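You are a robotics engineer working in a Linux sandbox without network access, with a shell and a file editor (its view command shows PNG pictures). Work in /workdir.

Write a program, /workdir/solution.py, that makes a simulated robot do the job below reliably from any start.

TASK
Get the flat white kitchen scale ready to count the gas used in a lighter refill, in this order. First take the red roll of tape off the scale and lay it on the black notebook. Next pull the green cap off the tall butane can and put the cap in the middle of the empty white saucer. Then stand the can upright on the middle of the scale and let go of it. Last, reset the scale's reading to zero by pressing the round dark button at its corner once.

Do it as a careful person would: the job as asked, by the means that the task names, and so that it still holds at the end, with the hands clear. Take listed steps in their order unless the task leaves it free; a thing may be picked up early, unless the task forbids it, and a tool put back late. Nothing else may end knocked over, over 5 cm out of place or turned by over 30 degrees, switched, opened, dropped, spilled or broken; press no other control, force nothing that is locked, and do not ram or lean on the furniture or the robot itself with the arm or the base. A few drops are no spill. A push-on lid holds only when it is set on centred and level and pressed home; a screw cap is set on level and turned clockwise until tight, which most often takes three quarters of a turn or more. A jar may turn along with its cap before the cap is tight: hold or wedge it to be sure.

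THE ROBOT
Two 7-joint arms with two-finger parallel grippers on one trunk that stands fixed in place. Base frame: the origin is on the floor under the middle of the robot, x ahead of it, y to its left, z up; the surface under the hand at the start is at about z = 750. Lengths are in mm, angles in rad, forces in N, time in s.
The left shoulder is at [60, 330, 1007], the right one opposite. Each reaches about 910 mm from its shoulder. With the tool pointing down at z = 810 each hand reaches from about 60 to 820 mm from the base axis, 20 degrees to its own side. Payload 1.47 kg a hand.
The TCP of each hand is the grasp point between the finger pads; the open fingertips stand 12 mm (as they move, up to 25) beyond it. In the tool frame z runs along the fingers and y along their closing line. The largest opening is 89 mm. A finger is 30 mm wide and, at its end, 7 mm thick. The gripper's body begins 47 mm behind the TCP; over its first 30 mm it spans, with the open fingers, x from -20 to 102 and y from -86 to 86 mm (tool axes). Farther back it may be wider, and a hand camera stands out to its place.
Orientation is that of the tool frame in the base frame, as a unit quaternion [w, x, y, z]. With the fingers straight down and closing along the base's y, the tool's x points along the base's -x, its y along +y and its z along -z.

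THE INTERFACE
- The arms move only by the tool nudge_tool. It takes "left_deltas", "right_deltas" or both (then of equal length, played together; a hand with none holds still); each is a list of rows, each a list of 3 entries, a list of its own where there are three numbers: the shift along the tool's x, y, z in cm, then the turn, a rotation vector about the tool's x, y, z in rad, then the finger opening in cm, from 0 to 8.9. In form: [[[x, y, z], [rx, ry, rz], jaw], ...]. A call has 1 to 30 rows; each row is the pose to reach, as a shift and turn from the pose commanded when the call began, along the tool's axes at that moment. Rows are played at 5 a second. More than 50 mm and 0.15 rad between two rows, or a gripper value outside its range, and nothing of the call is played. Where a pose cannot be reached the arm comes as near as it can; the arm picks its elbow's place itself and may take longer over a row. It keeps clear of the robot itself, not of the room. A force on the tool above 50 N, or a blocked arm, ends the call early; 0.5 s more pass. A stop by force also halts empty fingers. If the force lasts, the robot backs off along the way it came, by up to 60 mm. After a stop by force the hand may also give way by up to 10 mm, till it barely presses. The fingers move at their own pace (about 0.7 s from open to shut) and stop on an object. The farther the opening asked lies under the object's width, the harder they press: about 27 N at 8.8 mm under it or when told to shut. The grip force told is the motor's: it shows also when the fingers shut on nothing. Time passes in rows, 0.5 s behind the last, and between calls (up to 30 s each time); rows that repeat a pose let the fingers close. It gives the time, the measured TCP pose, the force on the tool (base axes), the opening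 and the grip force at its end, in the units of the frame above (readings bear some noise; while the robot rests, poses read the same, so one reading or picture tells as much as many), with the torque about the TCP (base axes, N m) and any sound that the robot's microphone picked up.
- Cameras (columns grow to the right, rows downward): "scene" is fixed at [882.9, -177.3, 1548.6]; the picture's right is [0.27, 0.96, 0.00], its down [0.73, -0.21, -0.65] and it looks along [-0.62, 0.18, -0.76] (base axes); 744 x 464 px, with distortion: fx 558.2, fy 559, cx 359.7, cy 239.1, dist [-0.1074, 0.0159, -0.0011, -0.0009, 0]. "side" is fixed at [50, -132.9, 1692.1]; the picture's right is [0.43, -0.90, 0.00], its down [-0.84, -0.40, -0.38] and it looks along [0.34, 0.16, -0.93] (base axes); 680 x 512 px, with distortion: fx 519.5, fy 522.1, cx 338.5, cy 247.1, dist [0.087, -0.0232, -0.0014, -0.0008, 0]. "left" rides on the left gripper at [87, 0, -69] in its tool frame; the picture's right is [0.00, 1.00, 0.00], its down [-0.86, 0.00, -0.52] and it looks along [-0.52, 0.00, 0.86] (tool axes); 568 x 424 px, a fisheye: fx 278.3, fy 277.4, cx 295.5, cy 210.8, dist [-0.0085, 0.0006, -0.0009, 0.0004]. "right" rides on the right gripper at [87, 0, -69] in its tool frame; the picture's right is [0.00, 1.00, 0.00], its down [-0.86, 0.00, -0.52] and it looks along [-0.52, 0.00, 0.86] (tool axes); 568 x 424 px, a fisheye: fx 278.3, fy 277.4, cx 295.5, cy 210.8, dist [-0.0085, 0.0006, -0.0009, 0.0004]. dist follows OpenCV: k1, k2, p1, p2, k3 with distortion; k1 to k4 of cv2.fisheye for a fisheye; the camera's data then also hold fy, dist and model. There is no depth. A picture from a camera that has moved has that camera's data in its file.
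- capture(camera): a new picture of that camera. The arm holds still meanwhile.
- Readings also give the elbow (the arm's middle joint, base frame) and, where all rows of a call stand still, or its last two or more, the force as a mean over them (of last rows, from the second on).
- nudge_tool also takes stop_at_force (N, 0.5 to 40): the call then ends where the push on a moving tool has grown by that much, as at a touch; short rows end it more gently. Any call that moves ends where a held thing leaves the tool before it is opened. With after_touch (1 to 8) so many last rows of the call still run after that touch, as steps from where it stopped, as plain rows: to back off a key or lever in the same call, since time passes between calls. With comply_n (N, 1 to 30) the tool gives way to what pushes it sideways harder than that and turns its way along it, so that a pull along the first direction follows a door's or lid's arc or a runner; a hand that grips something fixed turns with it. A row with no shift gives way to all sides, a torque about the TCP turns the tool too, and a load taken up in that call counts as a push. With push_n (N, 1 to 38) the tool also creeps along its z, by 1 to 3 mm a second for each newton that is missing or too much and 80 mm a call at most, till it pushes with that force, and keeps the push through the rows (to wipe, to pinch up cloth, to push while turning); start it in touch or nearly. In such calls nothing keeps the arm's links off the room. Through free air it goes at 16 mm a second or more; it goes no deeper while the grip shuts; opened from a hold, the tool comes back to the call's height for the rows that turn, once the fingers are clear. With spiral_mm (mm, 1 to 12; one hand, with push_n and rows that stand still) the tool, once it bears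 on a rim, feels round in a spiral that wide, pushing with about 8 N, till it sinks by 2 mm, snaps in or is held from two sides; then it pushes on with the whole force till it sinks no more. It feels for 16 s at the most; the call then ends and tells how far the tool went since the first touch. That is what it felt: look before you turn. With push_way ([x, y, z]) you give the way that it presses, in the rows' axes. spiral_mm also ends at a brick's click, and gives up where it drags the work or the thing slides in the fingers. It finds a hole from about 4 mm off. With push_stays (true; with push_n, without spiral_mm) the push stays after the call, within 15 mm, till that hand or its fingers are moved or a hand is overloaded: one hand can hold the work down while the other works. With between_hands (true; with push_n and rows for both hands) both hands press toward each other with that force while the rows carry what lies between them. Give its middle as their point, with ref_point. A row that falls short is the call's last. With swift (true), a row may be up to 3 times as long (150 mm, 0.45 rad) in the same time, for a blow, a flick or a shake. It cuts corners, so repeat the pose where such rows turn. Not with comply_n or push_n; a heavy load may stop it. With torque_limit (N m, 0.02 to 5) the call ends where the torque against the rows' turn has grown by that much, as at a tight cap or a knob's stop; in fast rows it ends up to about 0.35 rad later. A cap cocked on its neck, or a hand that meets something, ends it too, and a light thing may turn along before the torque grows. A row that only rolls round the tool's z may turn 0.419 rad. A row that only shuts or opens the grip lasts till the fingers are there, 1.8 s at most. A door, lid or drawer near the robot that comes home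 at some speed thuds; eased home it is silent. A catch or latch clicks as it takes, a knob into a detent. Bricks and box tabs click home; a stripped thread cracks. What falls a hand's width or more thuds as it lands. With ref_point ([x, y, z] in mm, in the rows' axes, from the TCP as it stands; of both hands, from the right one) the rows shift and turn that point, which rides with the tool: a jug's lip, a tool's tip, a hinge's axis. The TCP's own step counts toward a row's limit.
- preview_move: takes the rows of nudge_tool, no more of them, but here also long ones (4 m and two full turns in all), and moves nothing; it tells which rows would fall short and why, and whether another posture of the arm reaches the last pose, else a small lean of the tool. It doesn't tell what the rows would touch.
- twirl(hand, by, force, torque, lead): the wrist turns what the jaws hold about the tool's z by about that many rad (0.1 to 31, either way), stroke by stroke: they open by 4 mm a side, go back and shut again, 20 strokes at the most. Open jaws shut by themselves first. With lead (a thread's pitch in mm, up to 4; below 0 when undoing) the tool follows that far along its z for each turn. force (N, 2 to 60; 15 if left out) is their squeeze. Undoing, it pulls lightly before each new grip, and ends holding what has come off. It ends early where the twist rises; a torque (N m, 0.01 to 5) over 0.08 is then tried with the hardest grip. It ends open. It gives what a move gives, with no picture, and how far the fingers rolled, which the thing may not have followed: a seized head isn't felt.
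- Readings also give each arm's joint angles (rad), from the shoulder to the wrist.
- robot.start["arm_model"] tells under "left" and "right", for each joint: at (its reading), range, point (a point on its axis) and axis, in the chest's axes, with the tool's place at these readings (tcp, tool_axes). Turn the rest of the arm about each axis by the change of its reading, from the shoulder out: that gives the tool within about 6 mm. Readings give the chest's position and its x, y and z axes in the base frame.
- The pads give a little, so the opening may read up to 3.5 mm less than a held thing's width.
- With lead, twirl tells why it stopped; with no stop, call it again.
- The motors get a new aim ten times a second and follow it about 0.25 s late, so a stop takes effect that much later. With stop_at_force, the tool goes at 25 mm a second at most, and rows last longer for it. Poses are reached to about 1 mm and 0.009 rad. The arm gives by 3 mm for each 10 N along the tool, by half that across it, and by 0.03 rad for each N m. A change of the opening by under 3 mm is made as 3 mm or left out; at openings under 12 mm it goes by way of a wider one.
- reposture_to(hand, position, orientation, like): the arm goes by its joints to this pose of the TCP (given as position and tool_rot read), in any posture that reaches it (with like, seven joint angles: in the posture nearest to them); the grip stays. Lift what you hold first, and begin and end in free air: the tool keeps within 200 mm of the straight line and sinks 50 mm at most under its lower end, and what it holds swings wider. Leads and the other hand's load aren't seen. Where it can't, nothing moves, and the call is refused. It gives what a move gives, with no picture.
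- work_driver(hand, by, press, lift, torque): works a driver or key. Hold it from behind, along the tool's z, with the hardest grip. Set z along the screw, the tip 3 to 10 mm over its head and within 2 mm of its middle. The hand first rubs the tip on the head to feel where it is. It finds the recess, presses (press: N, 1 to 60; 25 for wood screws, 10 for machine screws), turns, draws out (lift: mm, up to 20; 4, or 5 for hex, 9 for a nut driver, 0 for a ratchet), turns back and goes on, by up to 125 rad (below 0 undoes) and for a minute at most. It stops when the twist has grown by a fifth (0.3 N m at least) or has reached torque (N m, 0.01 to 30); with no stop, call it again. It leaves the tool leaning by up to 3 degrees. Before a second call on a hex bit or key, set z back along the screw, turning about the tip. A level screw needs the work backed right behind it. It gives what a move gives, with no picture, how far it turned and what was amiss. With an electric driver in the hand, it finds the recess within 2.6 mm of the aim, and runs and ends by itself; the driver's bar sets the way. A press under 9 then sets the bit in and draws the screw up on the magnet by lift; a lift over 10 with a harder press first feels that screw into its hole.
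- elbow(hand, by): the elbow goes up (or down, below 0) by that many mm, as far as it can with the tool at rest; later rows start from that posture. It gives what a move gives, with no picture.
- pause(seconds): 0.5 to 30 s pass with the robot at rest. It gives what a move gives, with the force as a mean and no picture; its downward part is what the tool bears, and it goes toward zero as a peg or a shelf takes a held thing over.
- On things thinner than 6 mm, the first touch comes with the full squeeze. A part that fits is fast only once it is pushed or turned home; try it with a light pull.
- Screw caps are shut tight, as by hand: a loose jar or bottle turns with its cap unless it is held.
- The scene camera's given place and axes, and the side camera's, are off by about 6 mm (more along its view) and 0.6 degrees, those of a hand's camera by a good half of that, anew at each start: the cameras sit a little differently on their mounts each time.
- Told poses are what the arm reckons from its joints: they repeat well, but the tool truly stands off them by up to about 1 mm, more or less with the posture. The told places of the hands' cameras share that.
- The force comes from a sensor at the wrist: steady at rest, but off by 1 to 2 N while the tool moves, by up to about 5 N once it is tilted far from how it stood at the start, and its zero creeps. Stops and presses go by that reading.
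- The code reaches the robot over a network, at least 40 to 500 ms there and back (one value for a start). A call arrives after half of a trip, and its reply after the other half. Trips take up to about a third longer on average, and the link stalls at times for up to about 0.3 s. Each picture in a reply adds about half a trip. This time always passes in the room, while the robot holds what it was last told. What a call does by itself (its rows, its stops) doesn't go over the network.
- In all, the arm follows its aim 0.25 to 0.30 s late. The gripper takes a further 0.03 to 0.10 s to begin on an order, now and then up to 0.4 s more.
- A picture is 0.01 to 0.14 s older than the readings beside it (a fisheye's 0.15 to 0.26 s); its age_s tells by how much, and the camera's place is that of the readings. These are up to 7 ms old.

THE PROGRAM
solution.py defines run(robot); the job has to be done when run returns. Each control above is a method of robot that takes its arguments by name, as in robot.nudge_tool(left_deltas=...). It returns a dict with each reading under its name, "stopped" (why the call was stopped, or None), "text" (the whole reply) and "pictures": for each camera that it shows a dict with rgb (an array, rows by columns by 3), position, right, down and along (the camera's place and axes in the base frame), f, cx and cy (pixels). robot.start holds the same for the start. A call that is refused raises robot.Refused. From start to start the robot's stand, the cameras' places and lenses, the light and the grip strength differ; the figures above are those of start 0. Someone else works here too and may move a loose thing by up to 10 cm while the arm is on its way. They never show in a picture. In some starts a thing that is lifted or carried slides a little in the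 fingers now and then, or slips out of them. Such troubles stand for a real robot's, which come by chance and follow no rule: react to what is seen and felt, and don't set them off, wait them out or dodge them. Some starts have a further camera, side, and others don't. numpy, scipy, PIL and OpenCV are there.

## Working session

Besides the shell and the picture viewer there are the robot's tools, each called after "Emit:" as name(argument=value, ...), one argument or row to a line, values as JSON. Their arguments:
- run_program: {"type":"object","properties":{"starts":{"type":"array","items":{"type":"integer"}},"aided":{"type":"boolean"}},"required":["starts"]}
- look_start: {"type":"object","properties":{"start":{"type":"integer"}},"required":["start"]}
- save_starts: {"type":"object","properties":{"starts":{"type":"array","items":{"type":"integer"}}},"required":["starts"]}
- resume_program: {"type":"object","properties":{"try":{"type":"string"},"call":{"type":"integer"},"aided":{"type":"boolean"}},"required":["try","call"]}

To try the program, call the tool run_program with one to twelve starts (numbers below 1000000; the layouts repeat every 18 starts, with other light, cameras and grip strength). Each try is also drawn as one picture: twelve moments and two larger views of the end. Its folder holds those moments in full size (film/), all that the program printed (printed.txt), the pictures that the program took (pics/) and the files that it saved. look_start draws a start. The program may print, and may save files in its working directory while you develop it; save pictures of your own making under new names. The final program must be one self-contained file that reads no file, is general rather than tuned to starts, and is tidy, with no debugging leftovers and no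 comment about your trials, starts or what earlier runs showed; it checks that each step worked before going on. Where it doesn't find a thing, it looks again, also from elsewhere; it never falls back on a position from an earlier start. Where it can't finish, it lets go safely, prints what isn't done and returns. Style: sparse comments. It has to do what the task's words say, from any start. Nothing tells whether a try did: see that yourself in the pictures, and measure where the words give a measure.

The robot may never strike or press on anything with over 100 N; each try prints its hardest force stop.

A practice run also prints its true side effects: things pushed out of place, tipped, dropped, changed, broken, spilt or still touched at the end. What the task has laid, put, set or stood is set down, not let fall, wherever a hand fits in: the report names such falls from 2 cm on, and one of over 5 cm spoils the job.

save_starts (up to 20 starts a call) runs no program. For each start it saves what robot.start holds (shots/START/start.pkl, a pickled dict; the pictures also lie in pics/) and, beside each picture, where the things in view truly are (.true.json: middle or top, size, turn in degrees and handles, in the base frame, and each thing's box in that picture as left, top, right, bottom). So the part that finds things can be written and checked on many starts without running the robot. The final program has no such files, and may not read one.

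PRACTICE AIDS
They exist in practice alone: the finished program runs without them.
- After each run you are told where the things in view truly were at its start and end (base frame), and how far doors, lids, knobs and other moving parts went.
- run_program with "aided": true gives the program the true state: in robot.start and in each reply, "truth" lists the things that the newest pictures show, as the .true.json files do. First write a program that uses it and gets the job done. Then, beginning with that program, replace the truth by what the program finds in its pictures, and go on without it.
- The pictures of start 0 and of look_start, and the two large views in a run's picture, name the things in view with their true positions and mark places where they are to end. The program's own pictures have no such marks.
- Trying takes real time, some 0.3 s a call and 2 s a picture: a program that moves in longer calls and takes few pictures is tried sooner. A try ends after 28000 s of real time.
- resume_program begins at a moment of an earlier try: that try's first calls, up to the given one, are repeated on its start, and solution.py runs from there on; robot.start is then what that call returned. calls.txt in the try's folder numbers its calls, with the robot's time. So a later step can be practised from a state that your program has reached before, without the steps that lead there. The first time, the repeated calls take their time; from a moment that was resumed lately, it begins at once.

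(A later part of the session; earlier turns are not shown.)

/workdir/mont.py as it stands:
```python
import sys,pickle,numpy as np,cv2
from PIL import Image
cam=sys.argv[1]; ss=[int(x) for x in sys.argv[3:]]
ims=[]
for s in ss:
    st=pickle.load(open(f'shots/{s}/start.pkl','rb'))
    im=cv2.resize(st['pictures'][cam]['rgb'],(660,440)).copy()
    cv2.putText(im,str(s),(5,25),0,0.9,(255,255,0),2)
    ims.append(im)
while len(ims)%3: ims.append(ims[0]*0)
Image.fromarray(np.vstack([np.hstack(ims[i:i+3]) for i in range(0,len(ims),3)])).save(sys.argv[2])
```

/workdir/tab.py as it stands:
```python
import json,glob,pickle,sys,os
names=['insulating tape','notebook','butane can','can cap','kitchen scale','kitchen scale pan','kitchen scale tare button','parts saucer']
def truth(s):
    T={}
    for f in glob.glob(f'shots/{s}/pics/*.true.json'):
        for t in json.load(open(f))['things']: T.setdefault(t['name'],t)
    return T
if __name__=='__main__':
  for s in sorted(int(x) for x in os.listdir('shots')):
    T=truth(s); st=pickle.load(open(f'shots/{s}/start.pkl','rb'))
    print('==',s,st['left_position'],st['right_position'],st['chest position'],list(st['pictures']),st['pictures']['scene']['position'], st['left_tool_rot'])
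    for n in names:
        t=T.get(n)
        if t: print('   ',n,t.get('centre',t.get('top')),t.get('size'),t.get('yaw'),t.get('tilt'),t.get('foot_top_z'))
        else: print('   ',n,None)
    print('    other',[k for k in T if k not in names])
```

View /workdir/v/a.png

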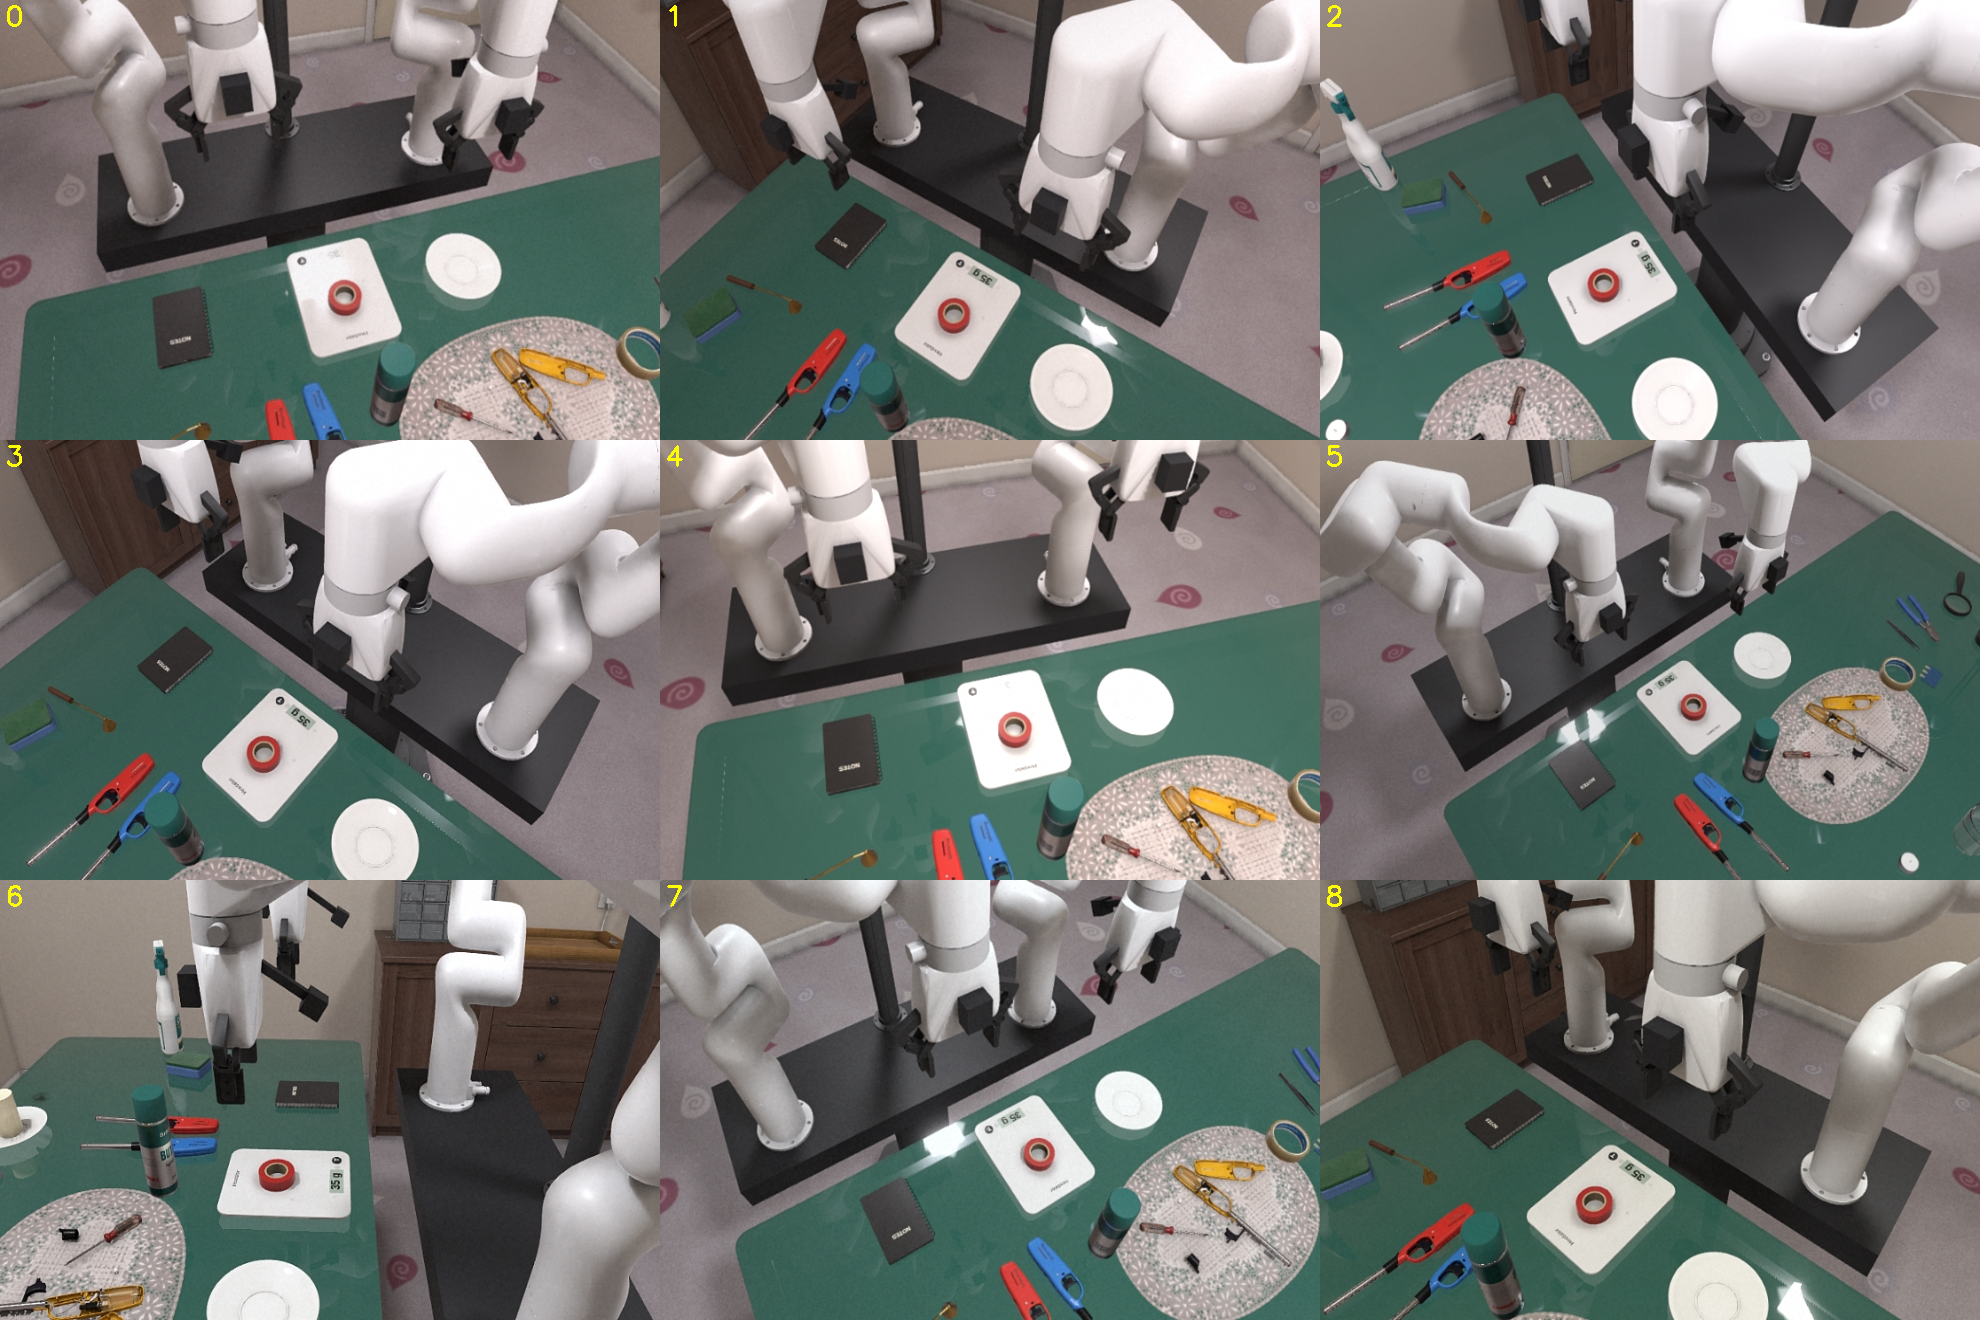

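View /workdir/v/b.png

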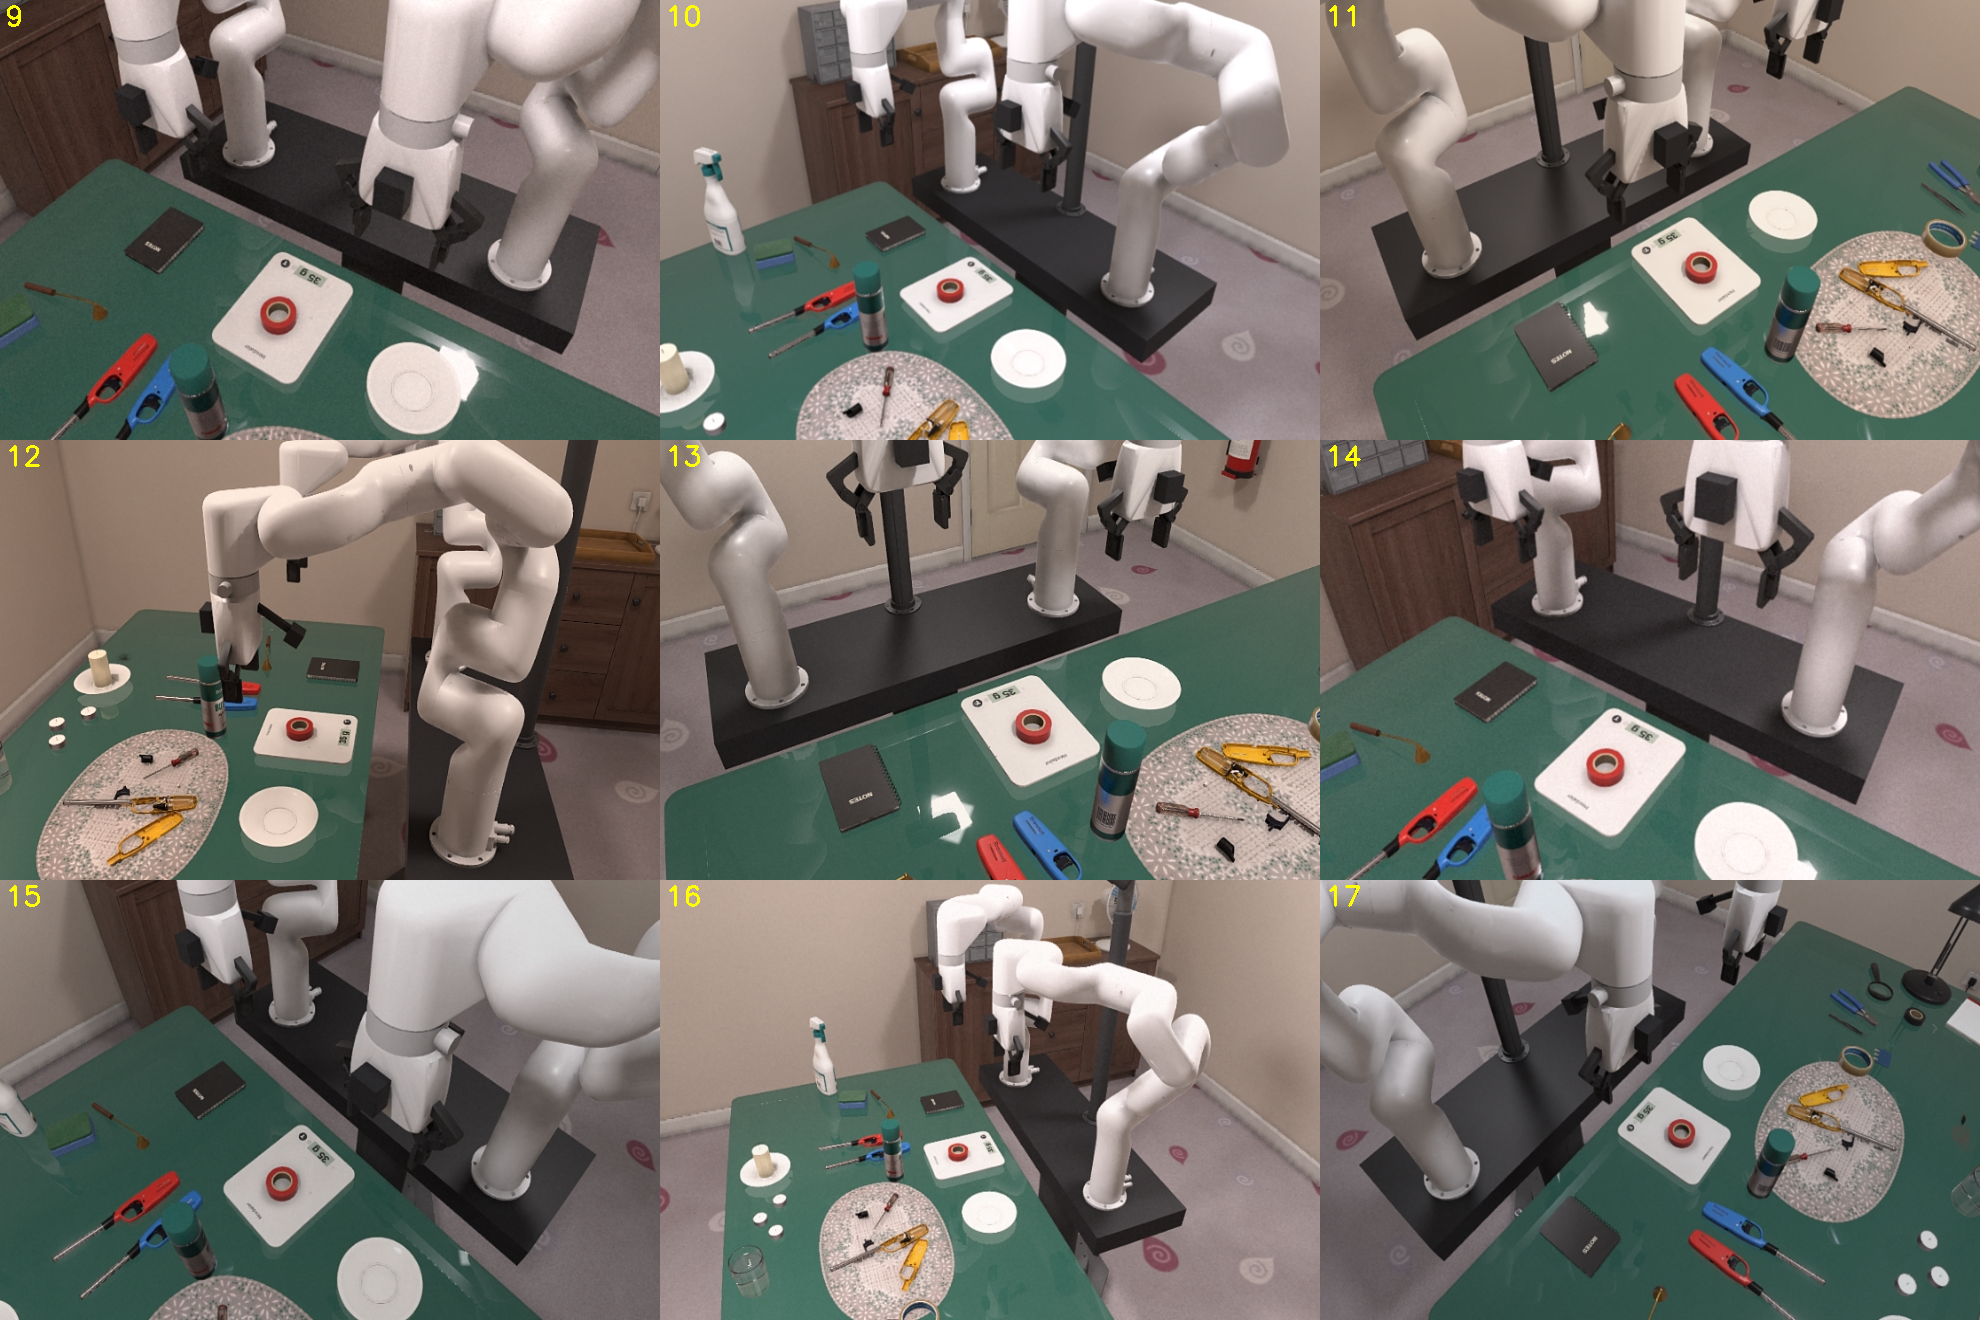

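```bash
cd /workdir; python3 mont.py right v/a.png 0 1 2 3 4 5 6 7 8; python3 mont.py left v/b.png 9 10 11 12 13 14 15 16 17
```

```text
(no output)
```

View /workdir/v/a.png

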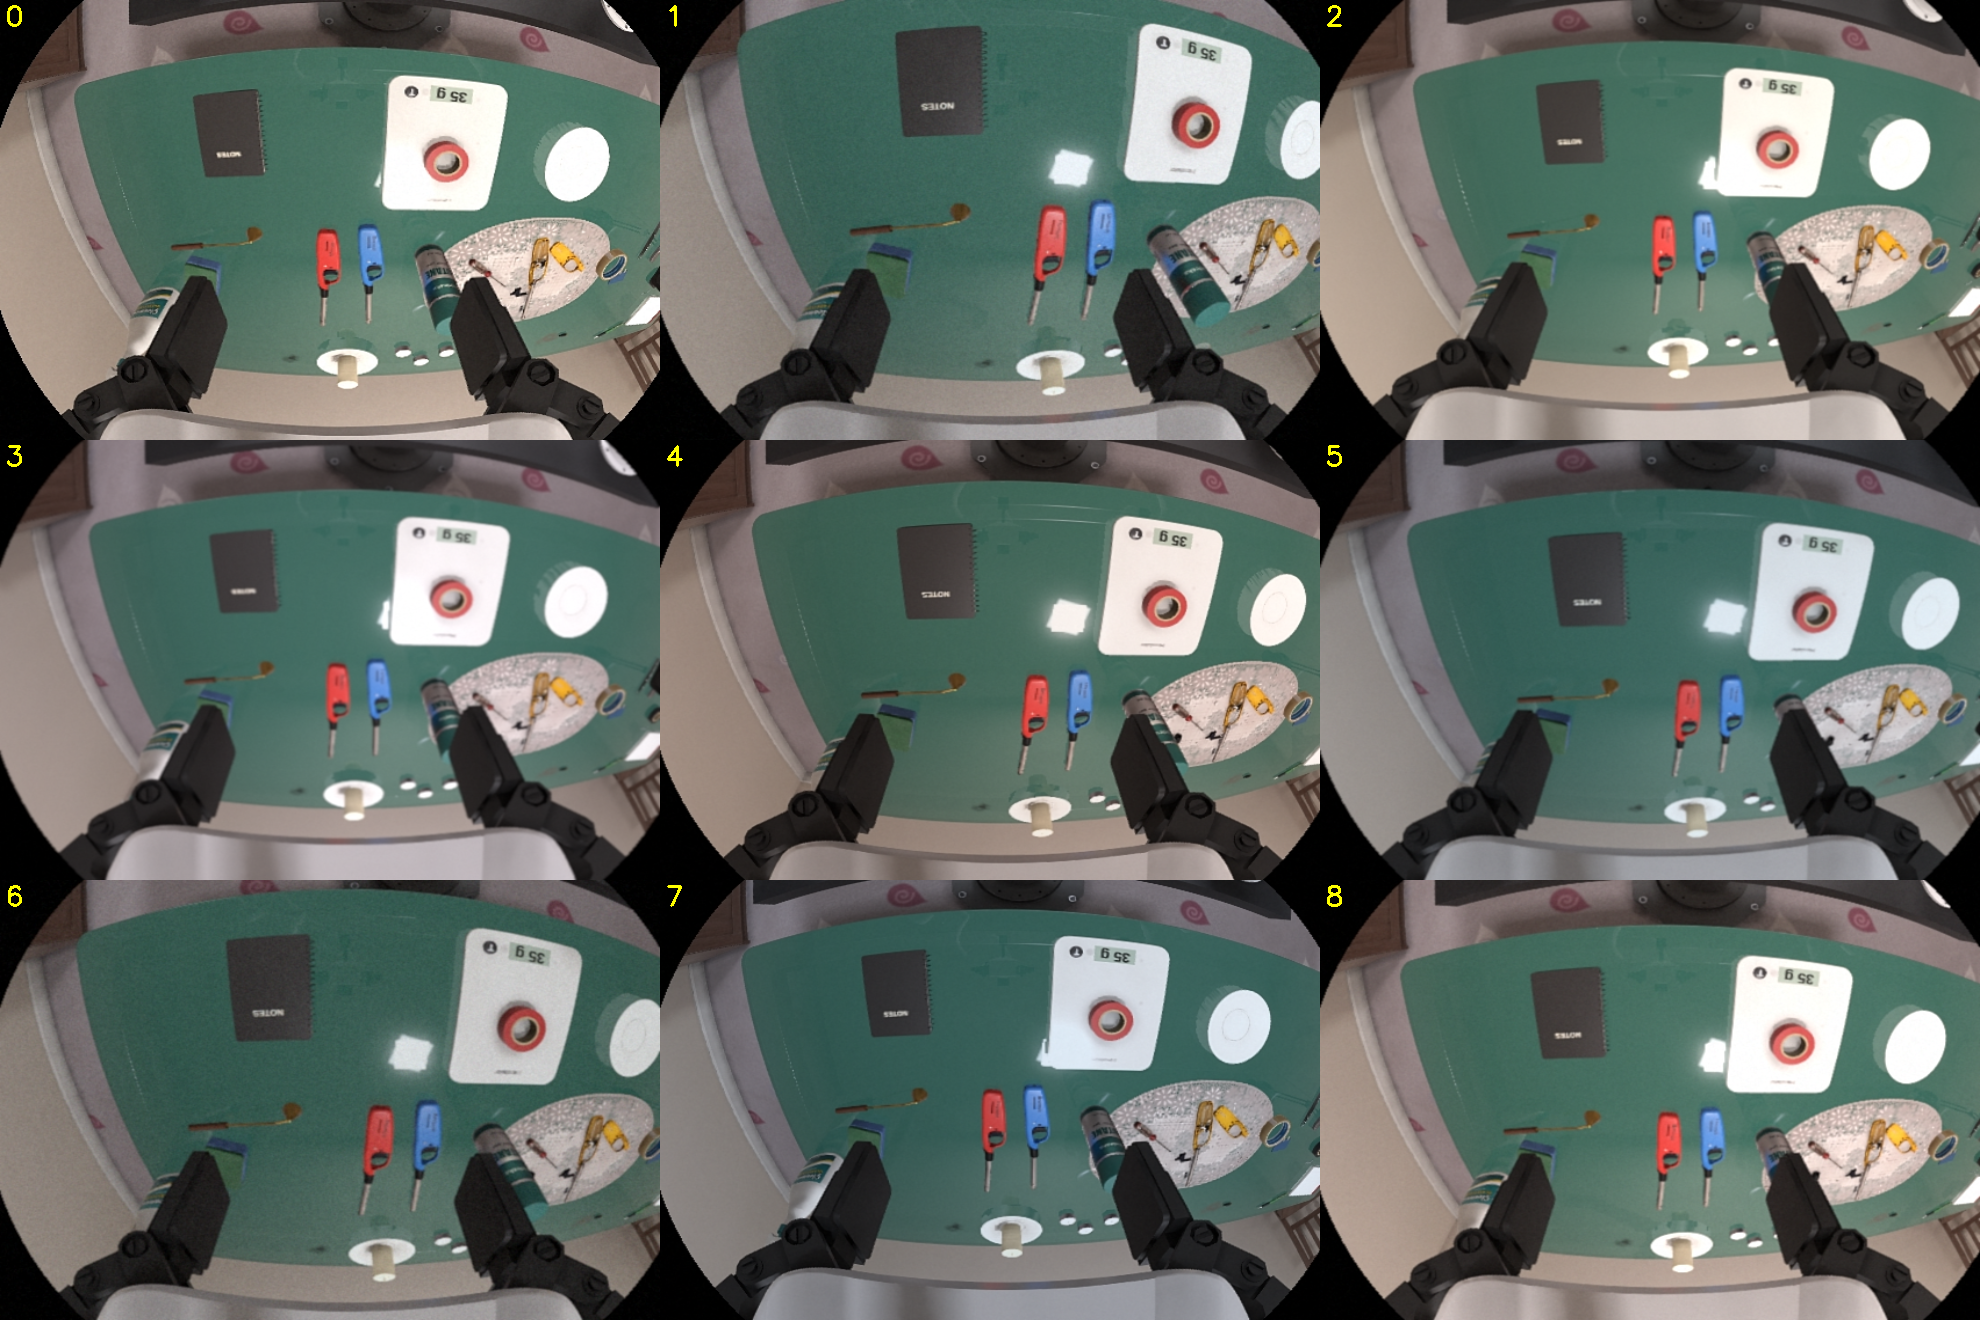

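View /workdir/v/b.png

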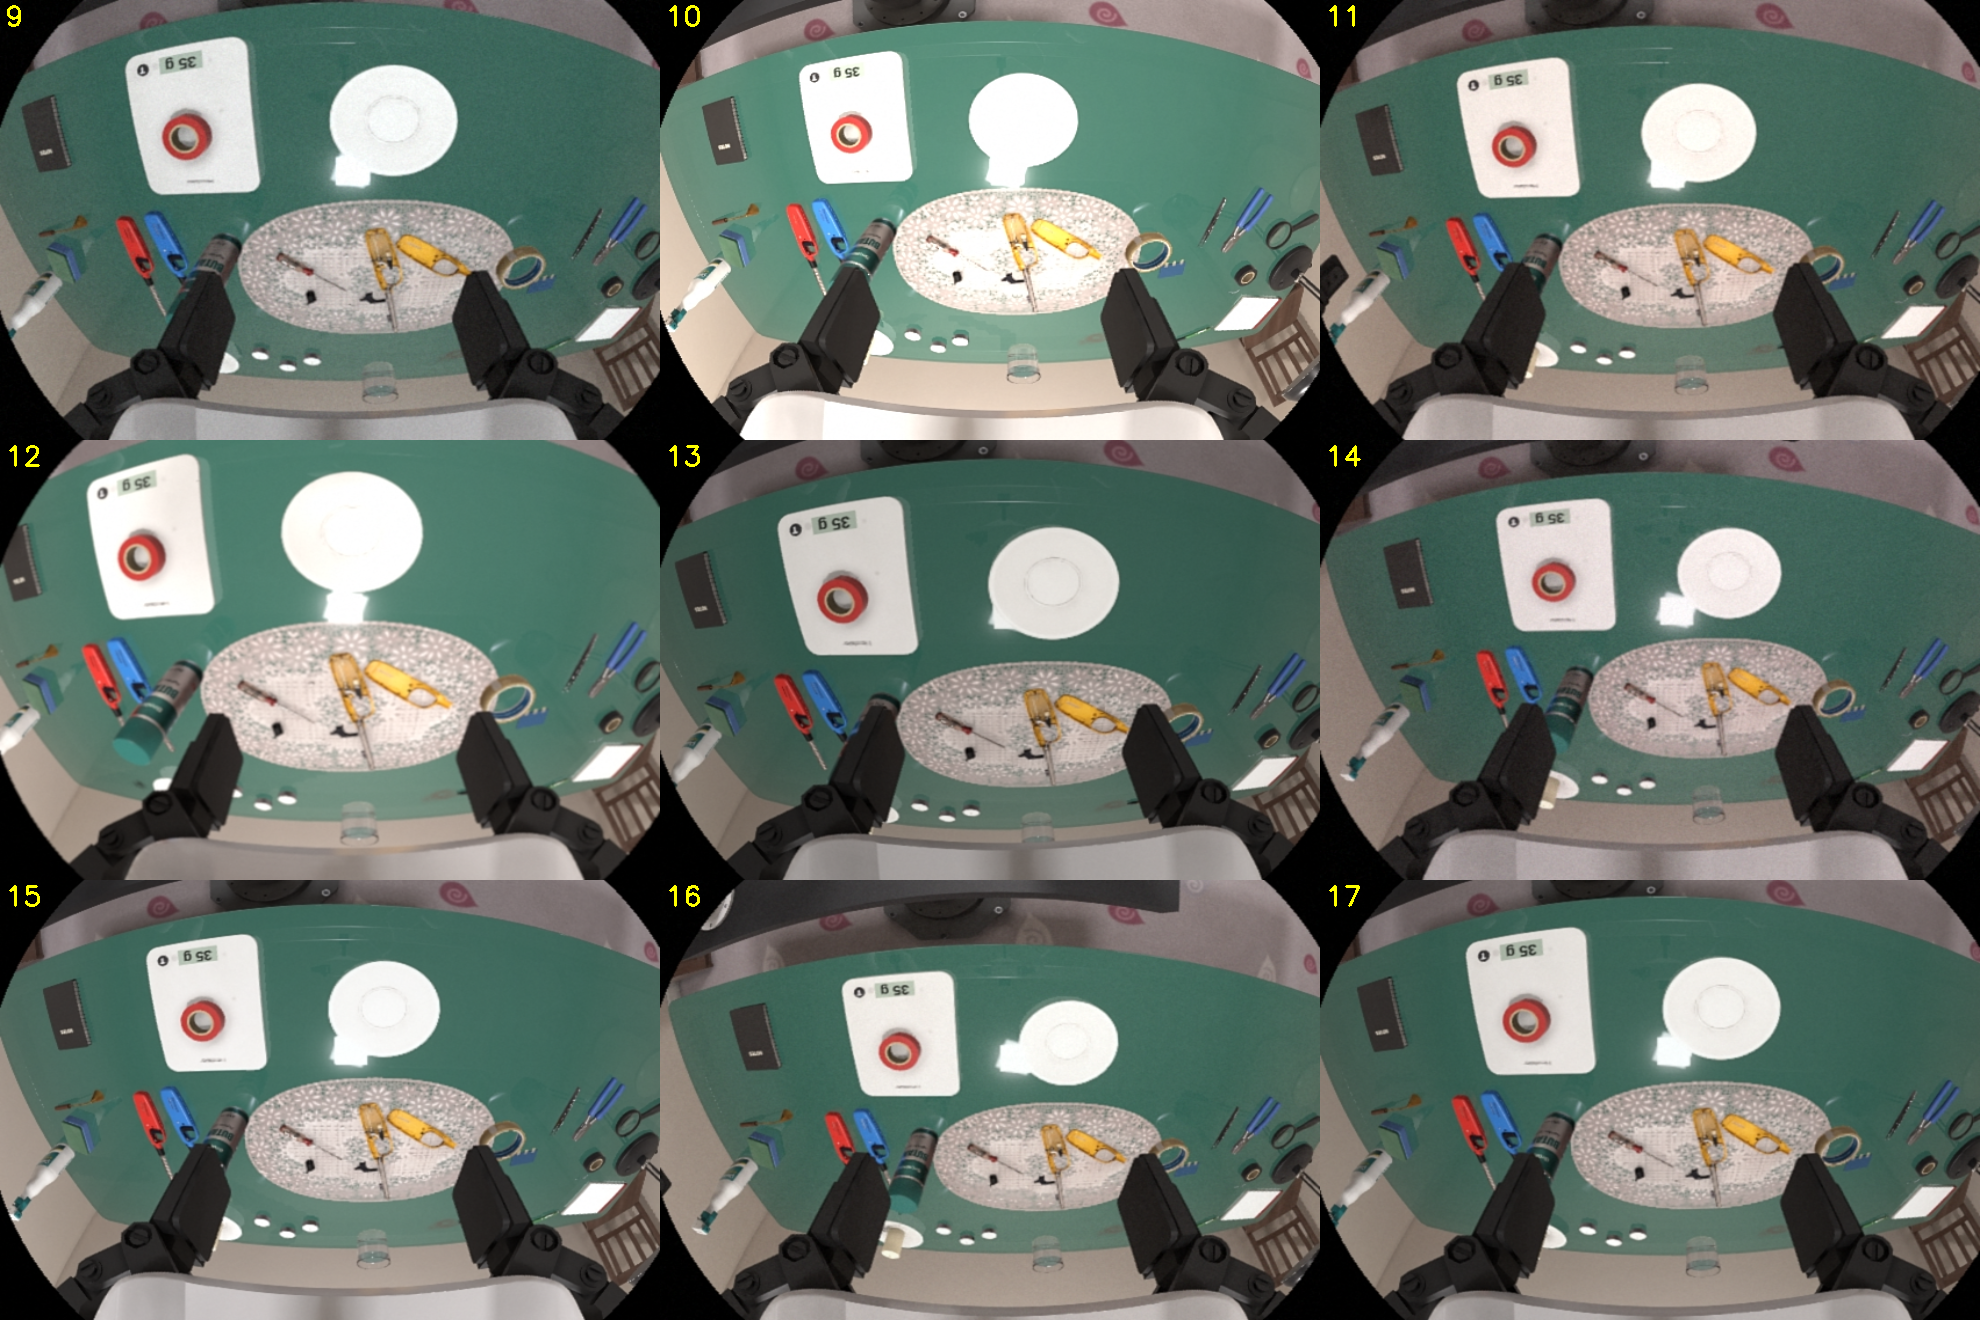

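Emit:
save_starts(
  starts=[18,19,20,21,22,23,24,25,26,27,28,29,30,31,32,33,34,35,36,37],
)

```text
shots/18: start.pkl, pics/000_scene.true.json, pics/000_right.true.json, pics/000_left.true.json, pics/000_side.true.json
shots/19: start.pkl, pics/000_scene.true.json, pics/000_right.true.json, pics/000_left.true.json, pics/000_side.true.json
shots/20: start.pkl, pics/000_scene.true.json, pics/000_right.true.json, pics/000_left.true.json, pics/000_side.true.json
shots/21: start.pkl, pics/000_scene.true.json, pics/000_right.true.json, pics/000_left.true.json, pics/000_side.true.json
shots/22: start.pkl, pics/000_scene.true.json, pics/000_right.true.json, pics/000_left.true.json, pics/000_side.true.json
shots/23: start.pkl, pics/000_scene.true.json, pics/000_right.true.json, pics/000_left.true.json, pics/000_side.true.json
shots/24: start.pkl, pics/000_scene.true.json, pics/000_right.true.json, pics/000_left.true.json, pics/000_side.true.json
shots/25: start.pkl, pics/000_scene.true.json, pics/000_right.true.json, pics/000_left.true.json, pics/000_side.true.json
shots/26: start.pkl, pics/000_scene.true.json, pics/000_right.true.json, pics/000_left.true.json, pics/000_side.true.json
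shots/27: start.pkl, pics/000_scene.true.json, pics/000_right.true.json, pics/000_left.true.json, pics/000_side.true.json
shots/28: start.pkl, pics/000_scene.true.json, pics/000_right.true.json, pics/000_left.true.json, pics/000_side.true.json
shots/29: start.pkl, pics/000_scene.true.json, pics/000_right.true.json, pics/000_left.true.json, pics/000_side.true.json
shots/30: start.pkl, pics/000_scene.true.json, pics/000_right.true.json, pics/000_left.true.json, pics/000_side.true.json
shots/31: start.pkl, pics/000_scene.true.json, pics/000_right.true.json, pics/000_left.true.json, pics/000_side.true.json
shots/32: start.pkl, pics/000_scene.true.json, pics/000_right.true.json, pics/000_left.true.json, pics/000_side.true.json
shots/33: start.pkl, pics/000_scene.true.json, pics/000_right.true.json, pics/000_left.true.json, pics/000_side.true.json
shots/34: start.pkl, pics/000_scene.true.json, pics/000_right.true.json, pics/000_left.true.json, pics/000_side.true.json
shots/35: start.pkl, pics/000_scene.true.json, pics/000_right.true.json, pics/000_left.true.json, pics/000_side.true.json
shots/36: start.pkl, pics/000_scene.true.json, pics/000_right.true.json, pics/000_left.true.json, pics/000_side.true.json
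shots/37: start.pkl, pics/000_scene.true.json, pics/000_right.true.json, pics/000_left.true.json, pics/000_side.true.json
```

```bash
cd /workdir; python3 - <<'E'
from tab import *
for s in range(18,38):
    T=truth(s); st=pickle.load(open(f'shots/{s}/start.pkl','rb'))
    print(s,st['left_position'],st['right_position'],[ (c,p['rgb'].shape[:2],p['f']) for c,p in st['pictures'].items()],T['butane can']['centre'],T['insulating tape']['centre'],T['notebook']['centre'])
import numpy as np,cv2
from PIL import Image
def crop(s,c,x0,y0,x1,y1,k):
    st=pickle.load(open(f'shots/{s}/start.pkl','rb'))
    return cv2.resize(st['pictures'][c]['rgb'][y0:y1,x0:x1],None,fx=k,fy=k,interpolation=cv2.INTER_CUBIC)
st=pickle.load(open(f'shots/6/start.pkl','rb'));print(st['pictures']['scene']['rgb'].shape)
Image.fromarray(crop(6,'scene',0,0,440,460,3)).save('v/a.png')
E
```

```text
18 [425.3, 183.4, 1051.7] [418.8, -197.0, 1085.3] [('scene', (464, 744), 583.6), ('right', (424, 568), 278.3), ('left', (424, 568), 278.3), ('side', (512, 680), 500.3)] [619.0, 8.0, 828.0] [418.0, 0.0, 777.0] [380.0, -300.0, 756.0]
19 [407.3, 219.7, 1042.2] [507.4, -80.4, 1067.4] [('scene', (464, 744), 537.7), ('right', (424, 568), 278.3), ('left', (424, 568), 278.3), ('side', (512, 680), 495.0)] [619.0, 108.0, 828.0] [418.0, 100.0, 777.0] [380.0, -200.0, 756.0]
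20 [342.5, 189.4, 1115.7] [432.6, -163.2, 1057.2] [('scene', (464, 744), 501.7), ('right', (424, 568), 278.3), ('left', (424, 568), 278.3), ('side', (512, 680), 545.1)] [619.0, 58.0, 828.0] [418.0, 50.0, 777.0] [380.0, -250.0, 756.0]
21 [371.5, 125.0, 1110.9] [420.8, -191.9, 1068.5] [('scene', (464, 744), 585.8), ('right', (424, 568), 278.3), ('left', (424, 568), 278.3), ('side', (512, 680), 692.6)] [619.0, 8.0, 828.0] [418.0, 0.0, 777.0] [380.0, -300.0, 756.0]
22 [337.3, 198.9, 1145.5] [444.6, -128.9, 1046.3] [('scene', (464, 744), 557.4), ('right', (424, 568), 278.3), ('left', (424, 568), 278.3), ('side', (512, 680), 560.4)] [619.0, 108.0, 828.0] [418.0, 100.0, 777.0] [380.0, -200.0, 756.0]
23 [396.5, 238.6, 1107.0] [371.2, -124.1, 1099.1] [('scene', (464, 744), 532.2), ('right', (424, 568), 278.3), ('left', (424, 568), 278.3), ('side', (512, 680), 482.4)] [619.0, 58.0, 828.0] [418.0, 50.0, 777.0] [380.0, -250.0, 756.0]
24 [372.8, 120.5, 1074.5] [368.4, -132.1, 1076.3] [('scene', (464, 744), 540.7), ('right', (424, 568), 278.3), ('left', (424, 568), 278.3), ('side', (512, 680), 692.6)] [619.0, 8.0, 828.0] [418.0, 0.0, 777.0] [380.0, -300.0, 756.0]
25 [437.3, 288.6, 1048.6] [374.4, -114.7, 1107.3] [('scene', (464, 744), 526.6), ('right', (424, 568), 278.3), ('left', (424, 568), 278.3), ('side', (512, 680), 467.7)] [619.0, 108.0, 828.0] [418.0, 100.0, 777.0] [380.0, -200.0, 756.0]
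26 [361.7, 150.4, 1115.7] [445.1, -126.9, 1040.1] [('scene', (464, 744), 585.8), ('right', (424, 568), 278.3), ('left', (424, 568), 278.3), ('side', (512, 680), 484.8)] [619.0, 58.0, 828.0] [418.0, 50.0, 777.0] [380.0, -250.0, 756.0]
27 [364.2, 143.0, 1116.7] [370.0, -127.7, 1118.5] [('scene', (464, 744), 557.2), ('right', (424, 568), 278.3), ('left', (424, 568), 278.3), ('side', (512, 680), 692.6)] [619.0, 8.0, 828.0] [418.0, 0.0, 777.0] [380.0, -300.0, 756.0]
28 [343.2, 187.7, 1107.7] [379.4, -97.8, 1125.0] [('scene', (464, 744), 585.8), ('right', (424, 568), 278.3), ('left', (424, 568), 278.3), ('side', (512, 680), 692.6)] [619.0, 108.0, 828.0] [418.0, 100.0, 777.0] [380.0, -200.0, 756.0]
29 [415.5, 204.1, 1064.4] [362.0, -149.5, 1099.6] [('scene', (464, 744), 570.7), ('right', (424, 568), 278.3), ('left', (424, 568), 278.3), ('side', (512, 680), 520.7)] [619.0, 58.0, 828.0] [418.0, 50.0, 777.0] [380.0, -250.0, 756.0]
30 [374.9, 271.3, 1078.1] [377.3, -103.6, 1127.1] [('scene', (464, 744), 585.8), ('right', (424, 568), 278.3), ('left', (424, 568), 278.3), ('side', (512, 680), 508.5)] [619.0, 108.0, 828.0] [418.0, 100.0, 777.0] [380.0, -200.0, 756.0]
31 [405.5, 221.3, 1077.1] [377.6, -102.8, 1061.7] [('scene', (464, 744), 585.8), ('right', (424, 568), 278.3), ('left', (424, 568), 278.3), ('side', (512, 680), 474.8)] [619.0, 58.0, 828.0] [418.0, 50.0, 777.0] [380.0, -250.0, 756.0]
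32 [396.2, 239.2, 1052.0] [381.5, -89.7, 1101.1] [('scene', (464, 744), 585.8), ('right', (424, 568), 278.3), ('left', (424, 568), 278.3), ('side', (512, 680), 390.3)] [619.0, 108.0, 828.0] [418.0, 100.0, 777.0] [380.0, -200.0, 756.0]
33 [352.4, 170.8, 1117.8] [442.5, -134.2, 1057.1] [('scene', (464, 744), 585.8), ('right', (424, 568), 278.3), ('left', (424, 568), 278.3), ('side', (512, 680), 486.4)] [619.0, 58.0, 828.0] [418.0, 50.0, 777.0] [380.0, -250.0, 756.0]
34 [351.8, 173.4, 1124.9] [361.3, -148.9, 1115.6] [('scene', (464, 744), 568.8), ('right', (424, 568), 278.3), ('left', (424, 568), 278.3), ('side', (512, 680), 525.1)] [619.0, 58.0, 828.0] [418.0, 50.0, 777.0] [380.0, -250.0, 756.0]
35 [419.9, 195.4, 1065.3] [450.2, -108.1, 1056.5] [('scene', (464, 744), 570.0), ('right', (424, 568), 278.3), ('left', (424, 568), 278.3), ('side', (512, 680), 485.3)] [619.0, 58.0, 828.0] [418.0, 50.0, 777.0] [380.0, -250.0, 756.0]
36 [361.4, 150.2, 1113.3] [366.7, -137.0, 1075.1] [('scene', (464, 744), 585.8), ('right', (424, 568), 278.3), ('left', (424, 568), 278.3), ('side', (512, 680), 509.8)] [619.0, 8.0, 828.0] [418.0, 0.0, 777.0] [380.0, -300.0, 756.0]
37 [317.2, 229.6, 1147.1] [375.9, -110.4, 1137.5] [('scene', (464, 744), 547.4), ('right', (424, 568), 278.3), ('left', (424, 568), 278.3), ('side', (512, 680), 692.6)] [619.0, 108.0, 828.0] [418.0, 100.0, 777.0] [380.0, -200.0, 756.0]
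(464, 744, 3)
```

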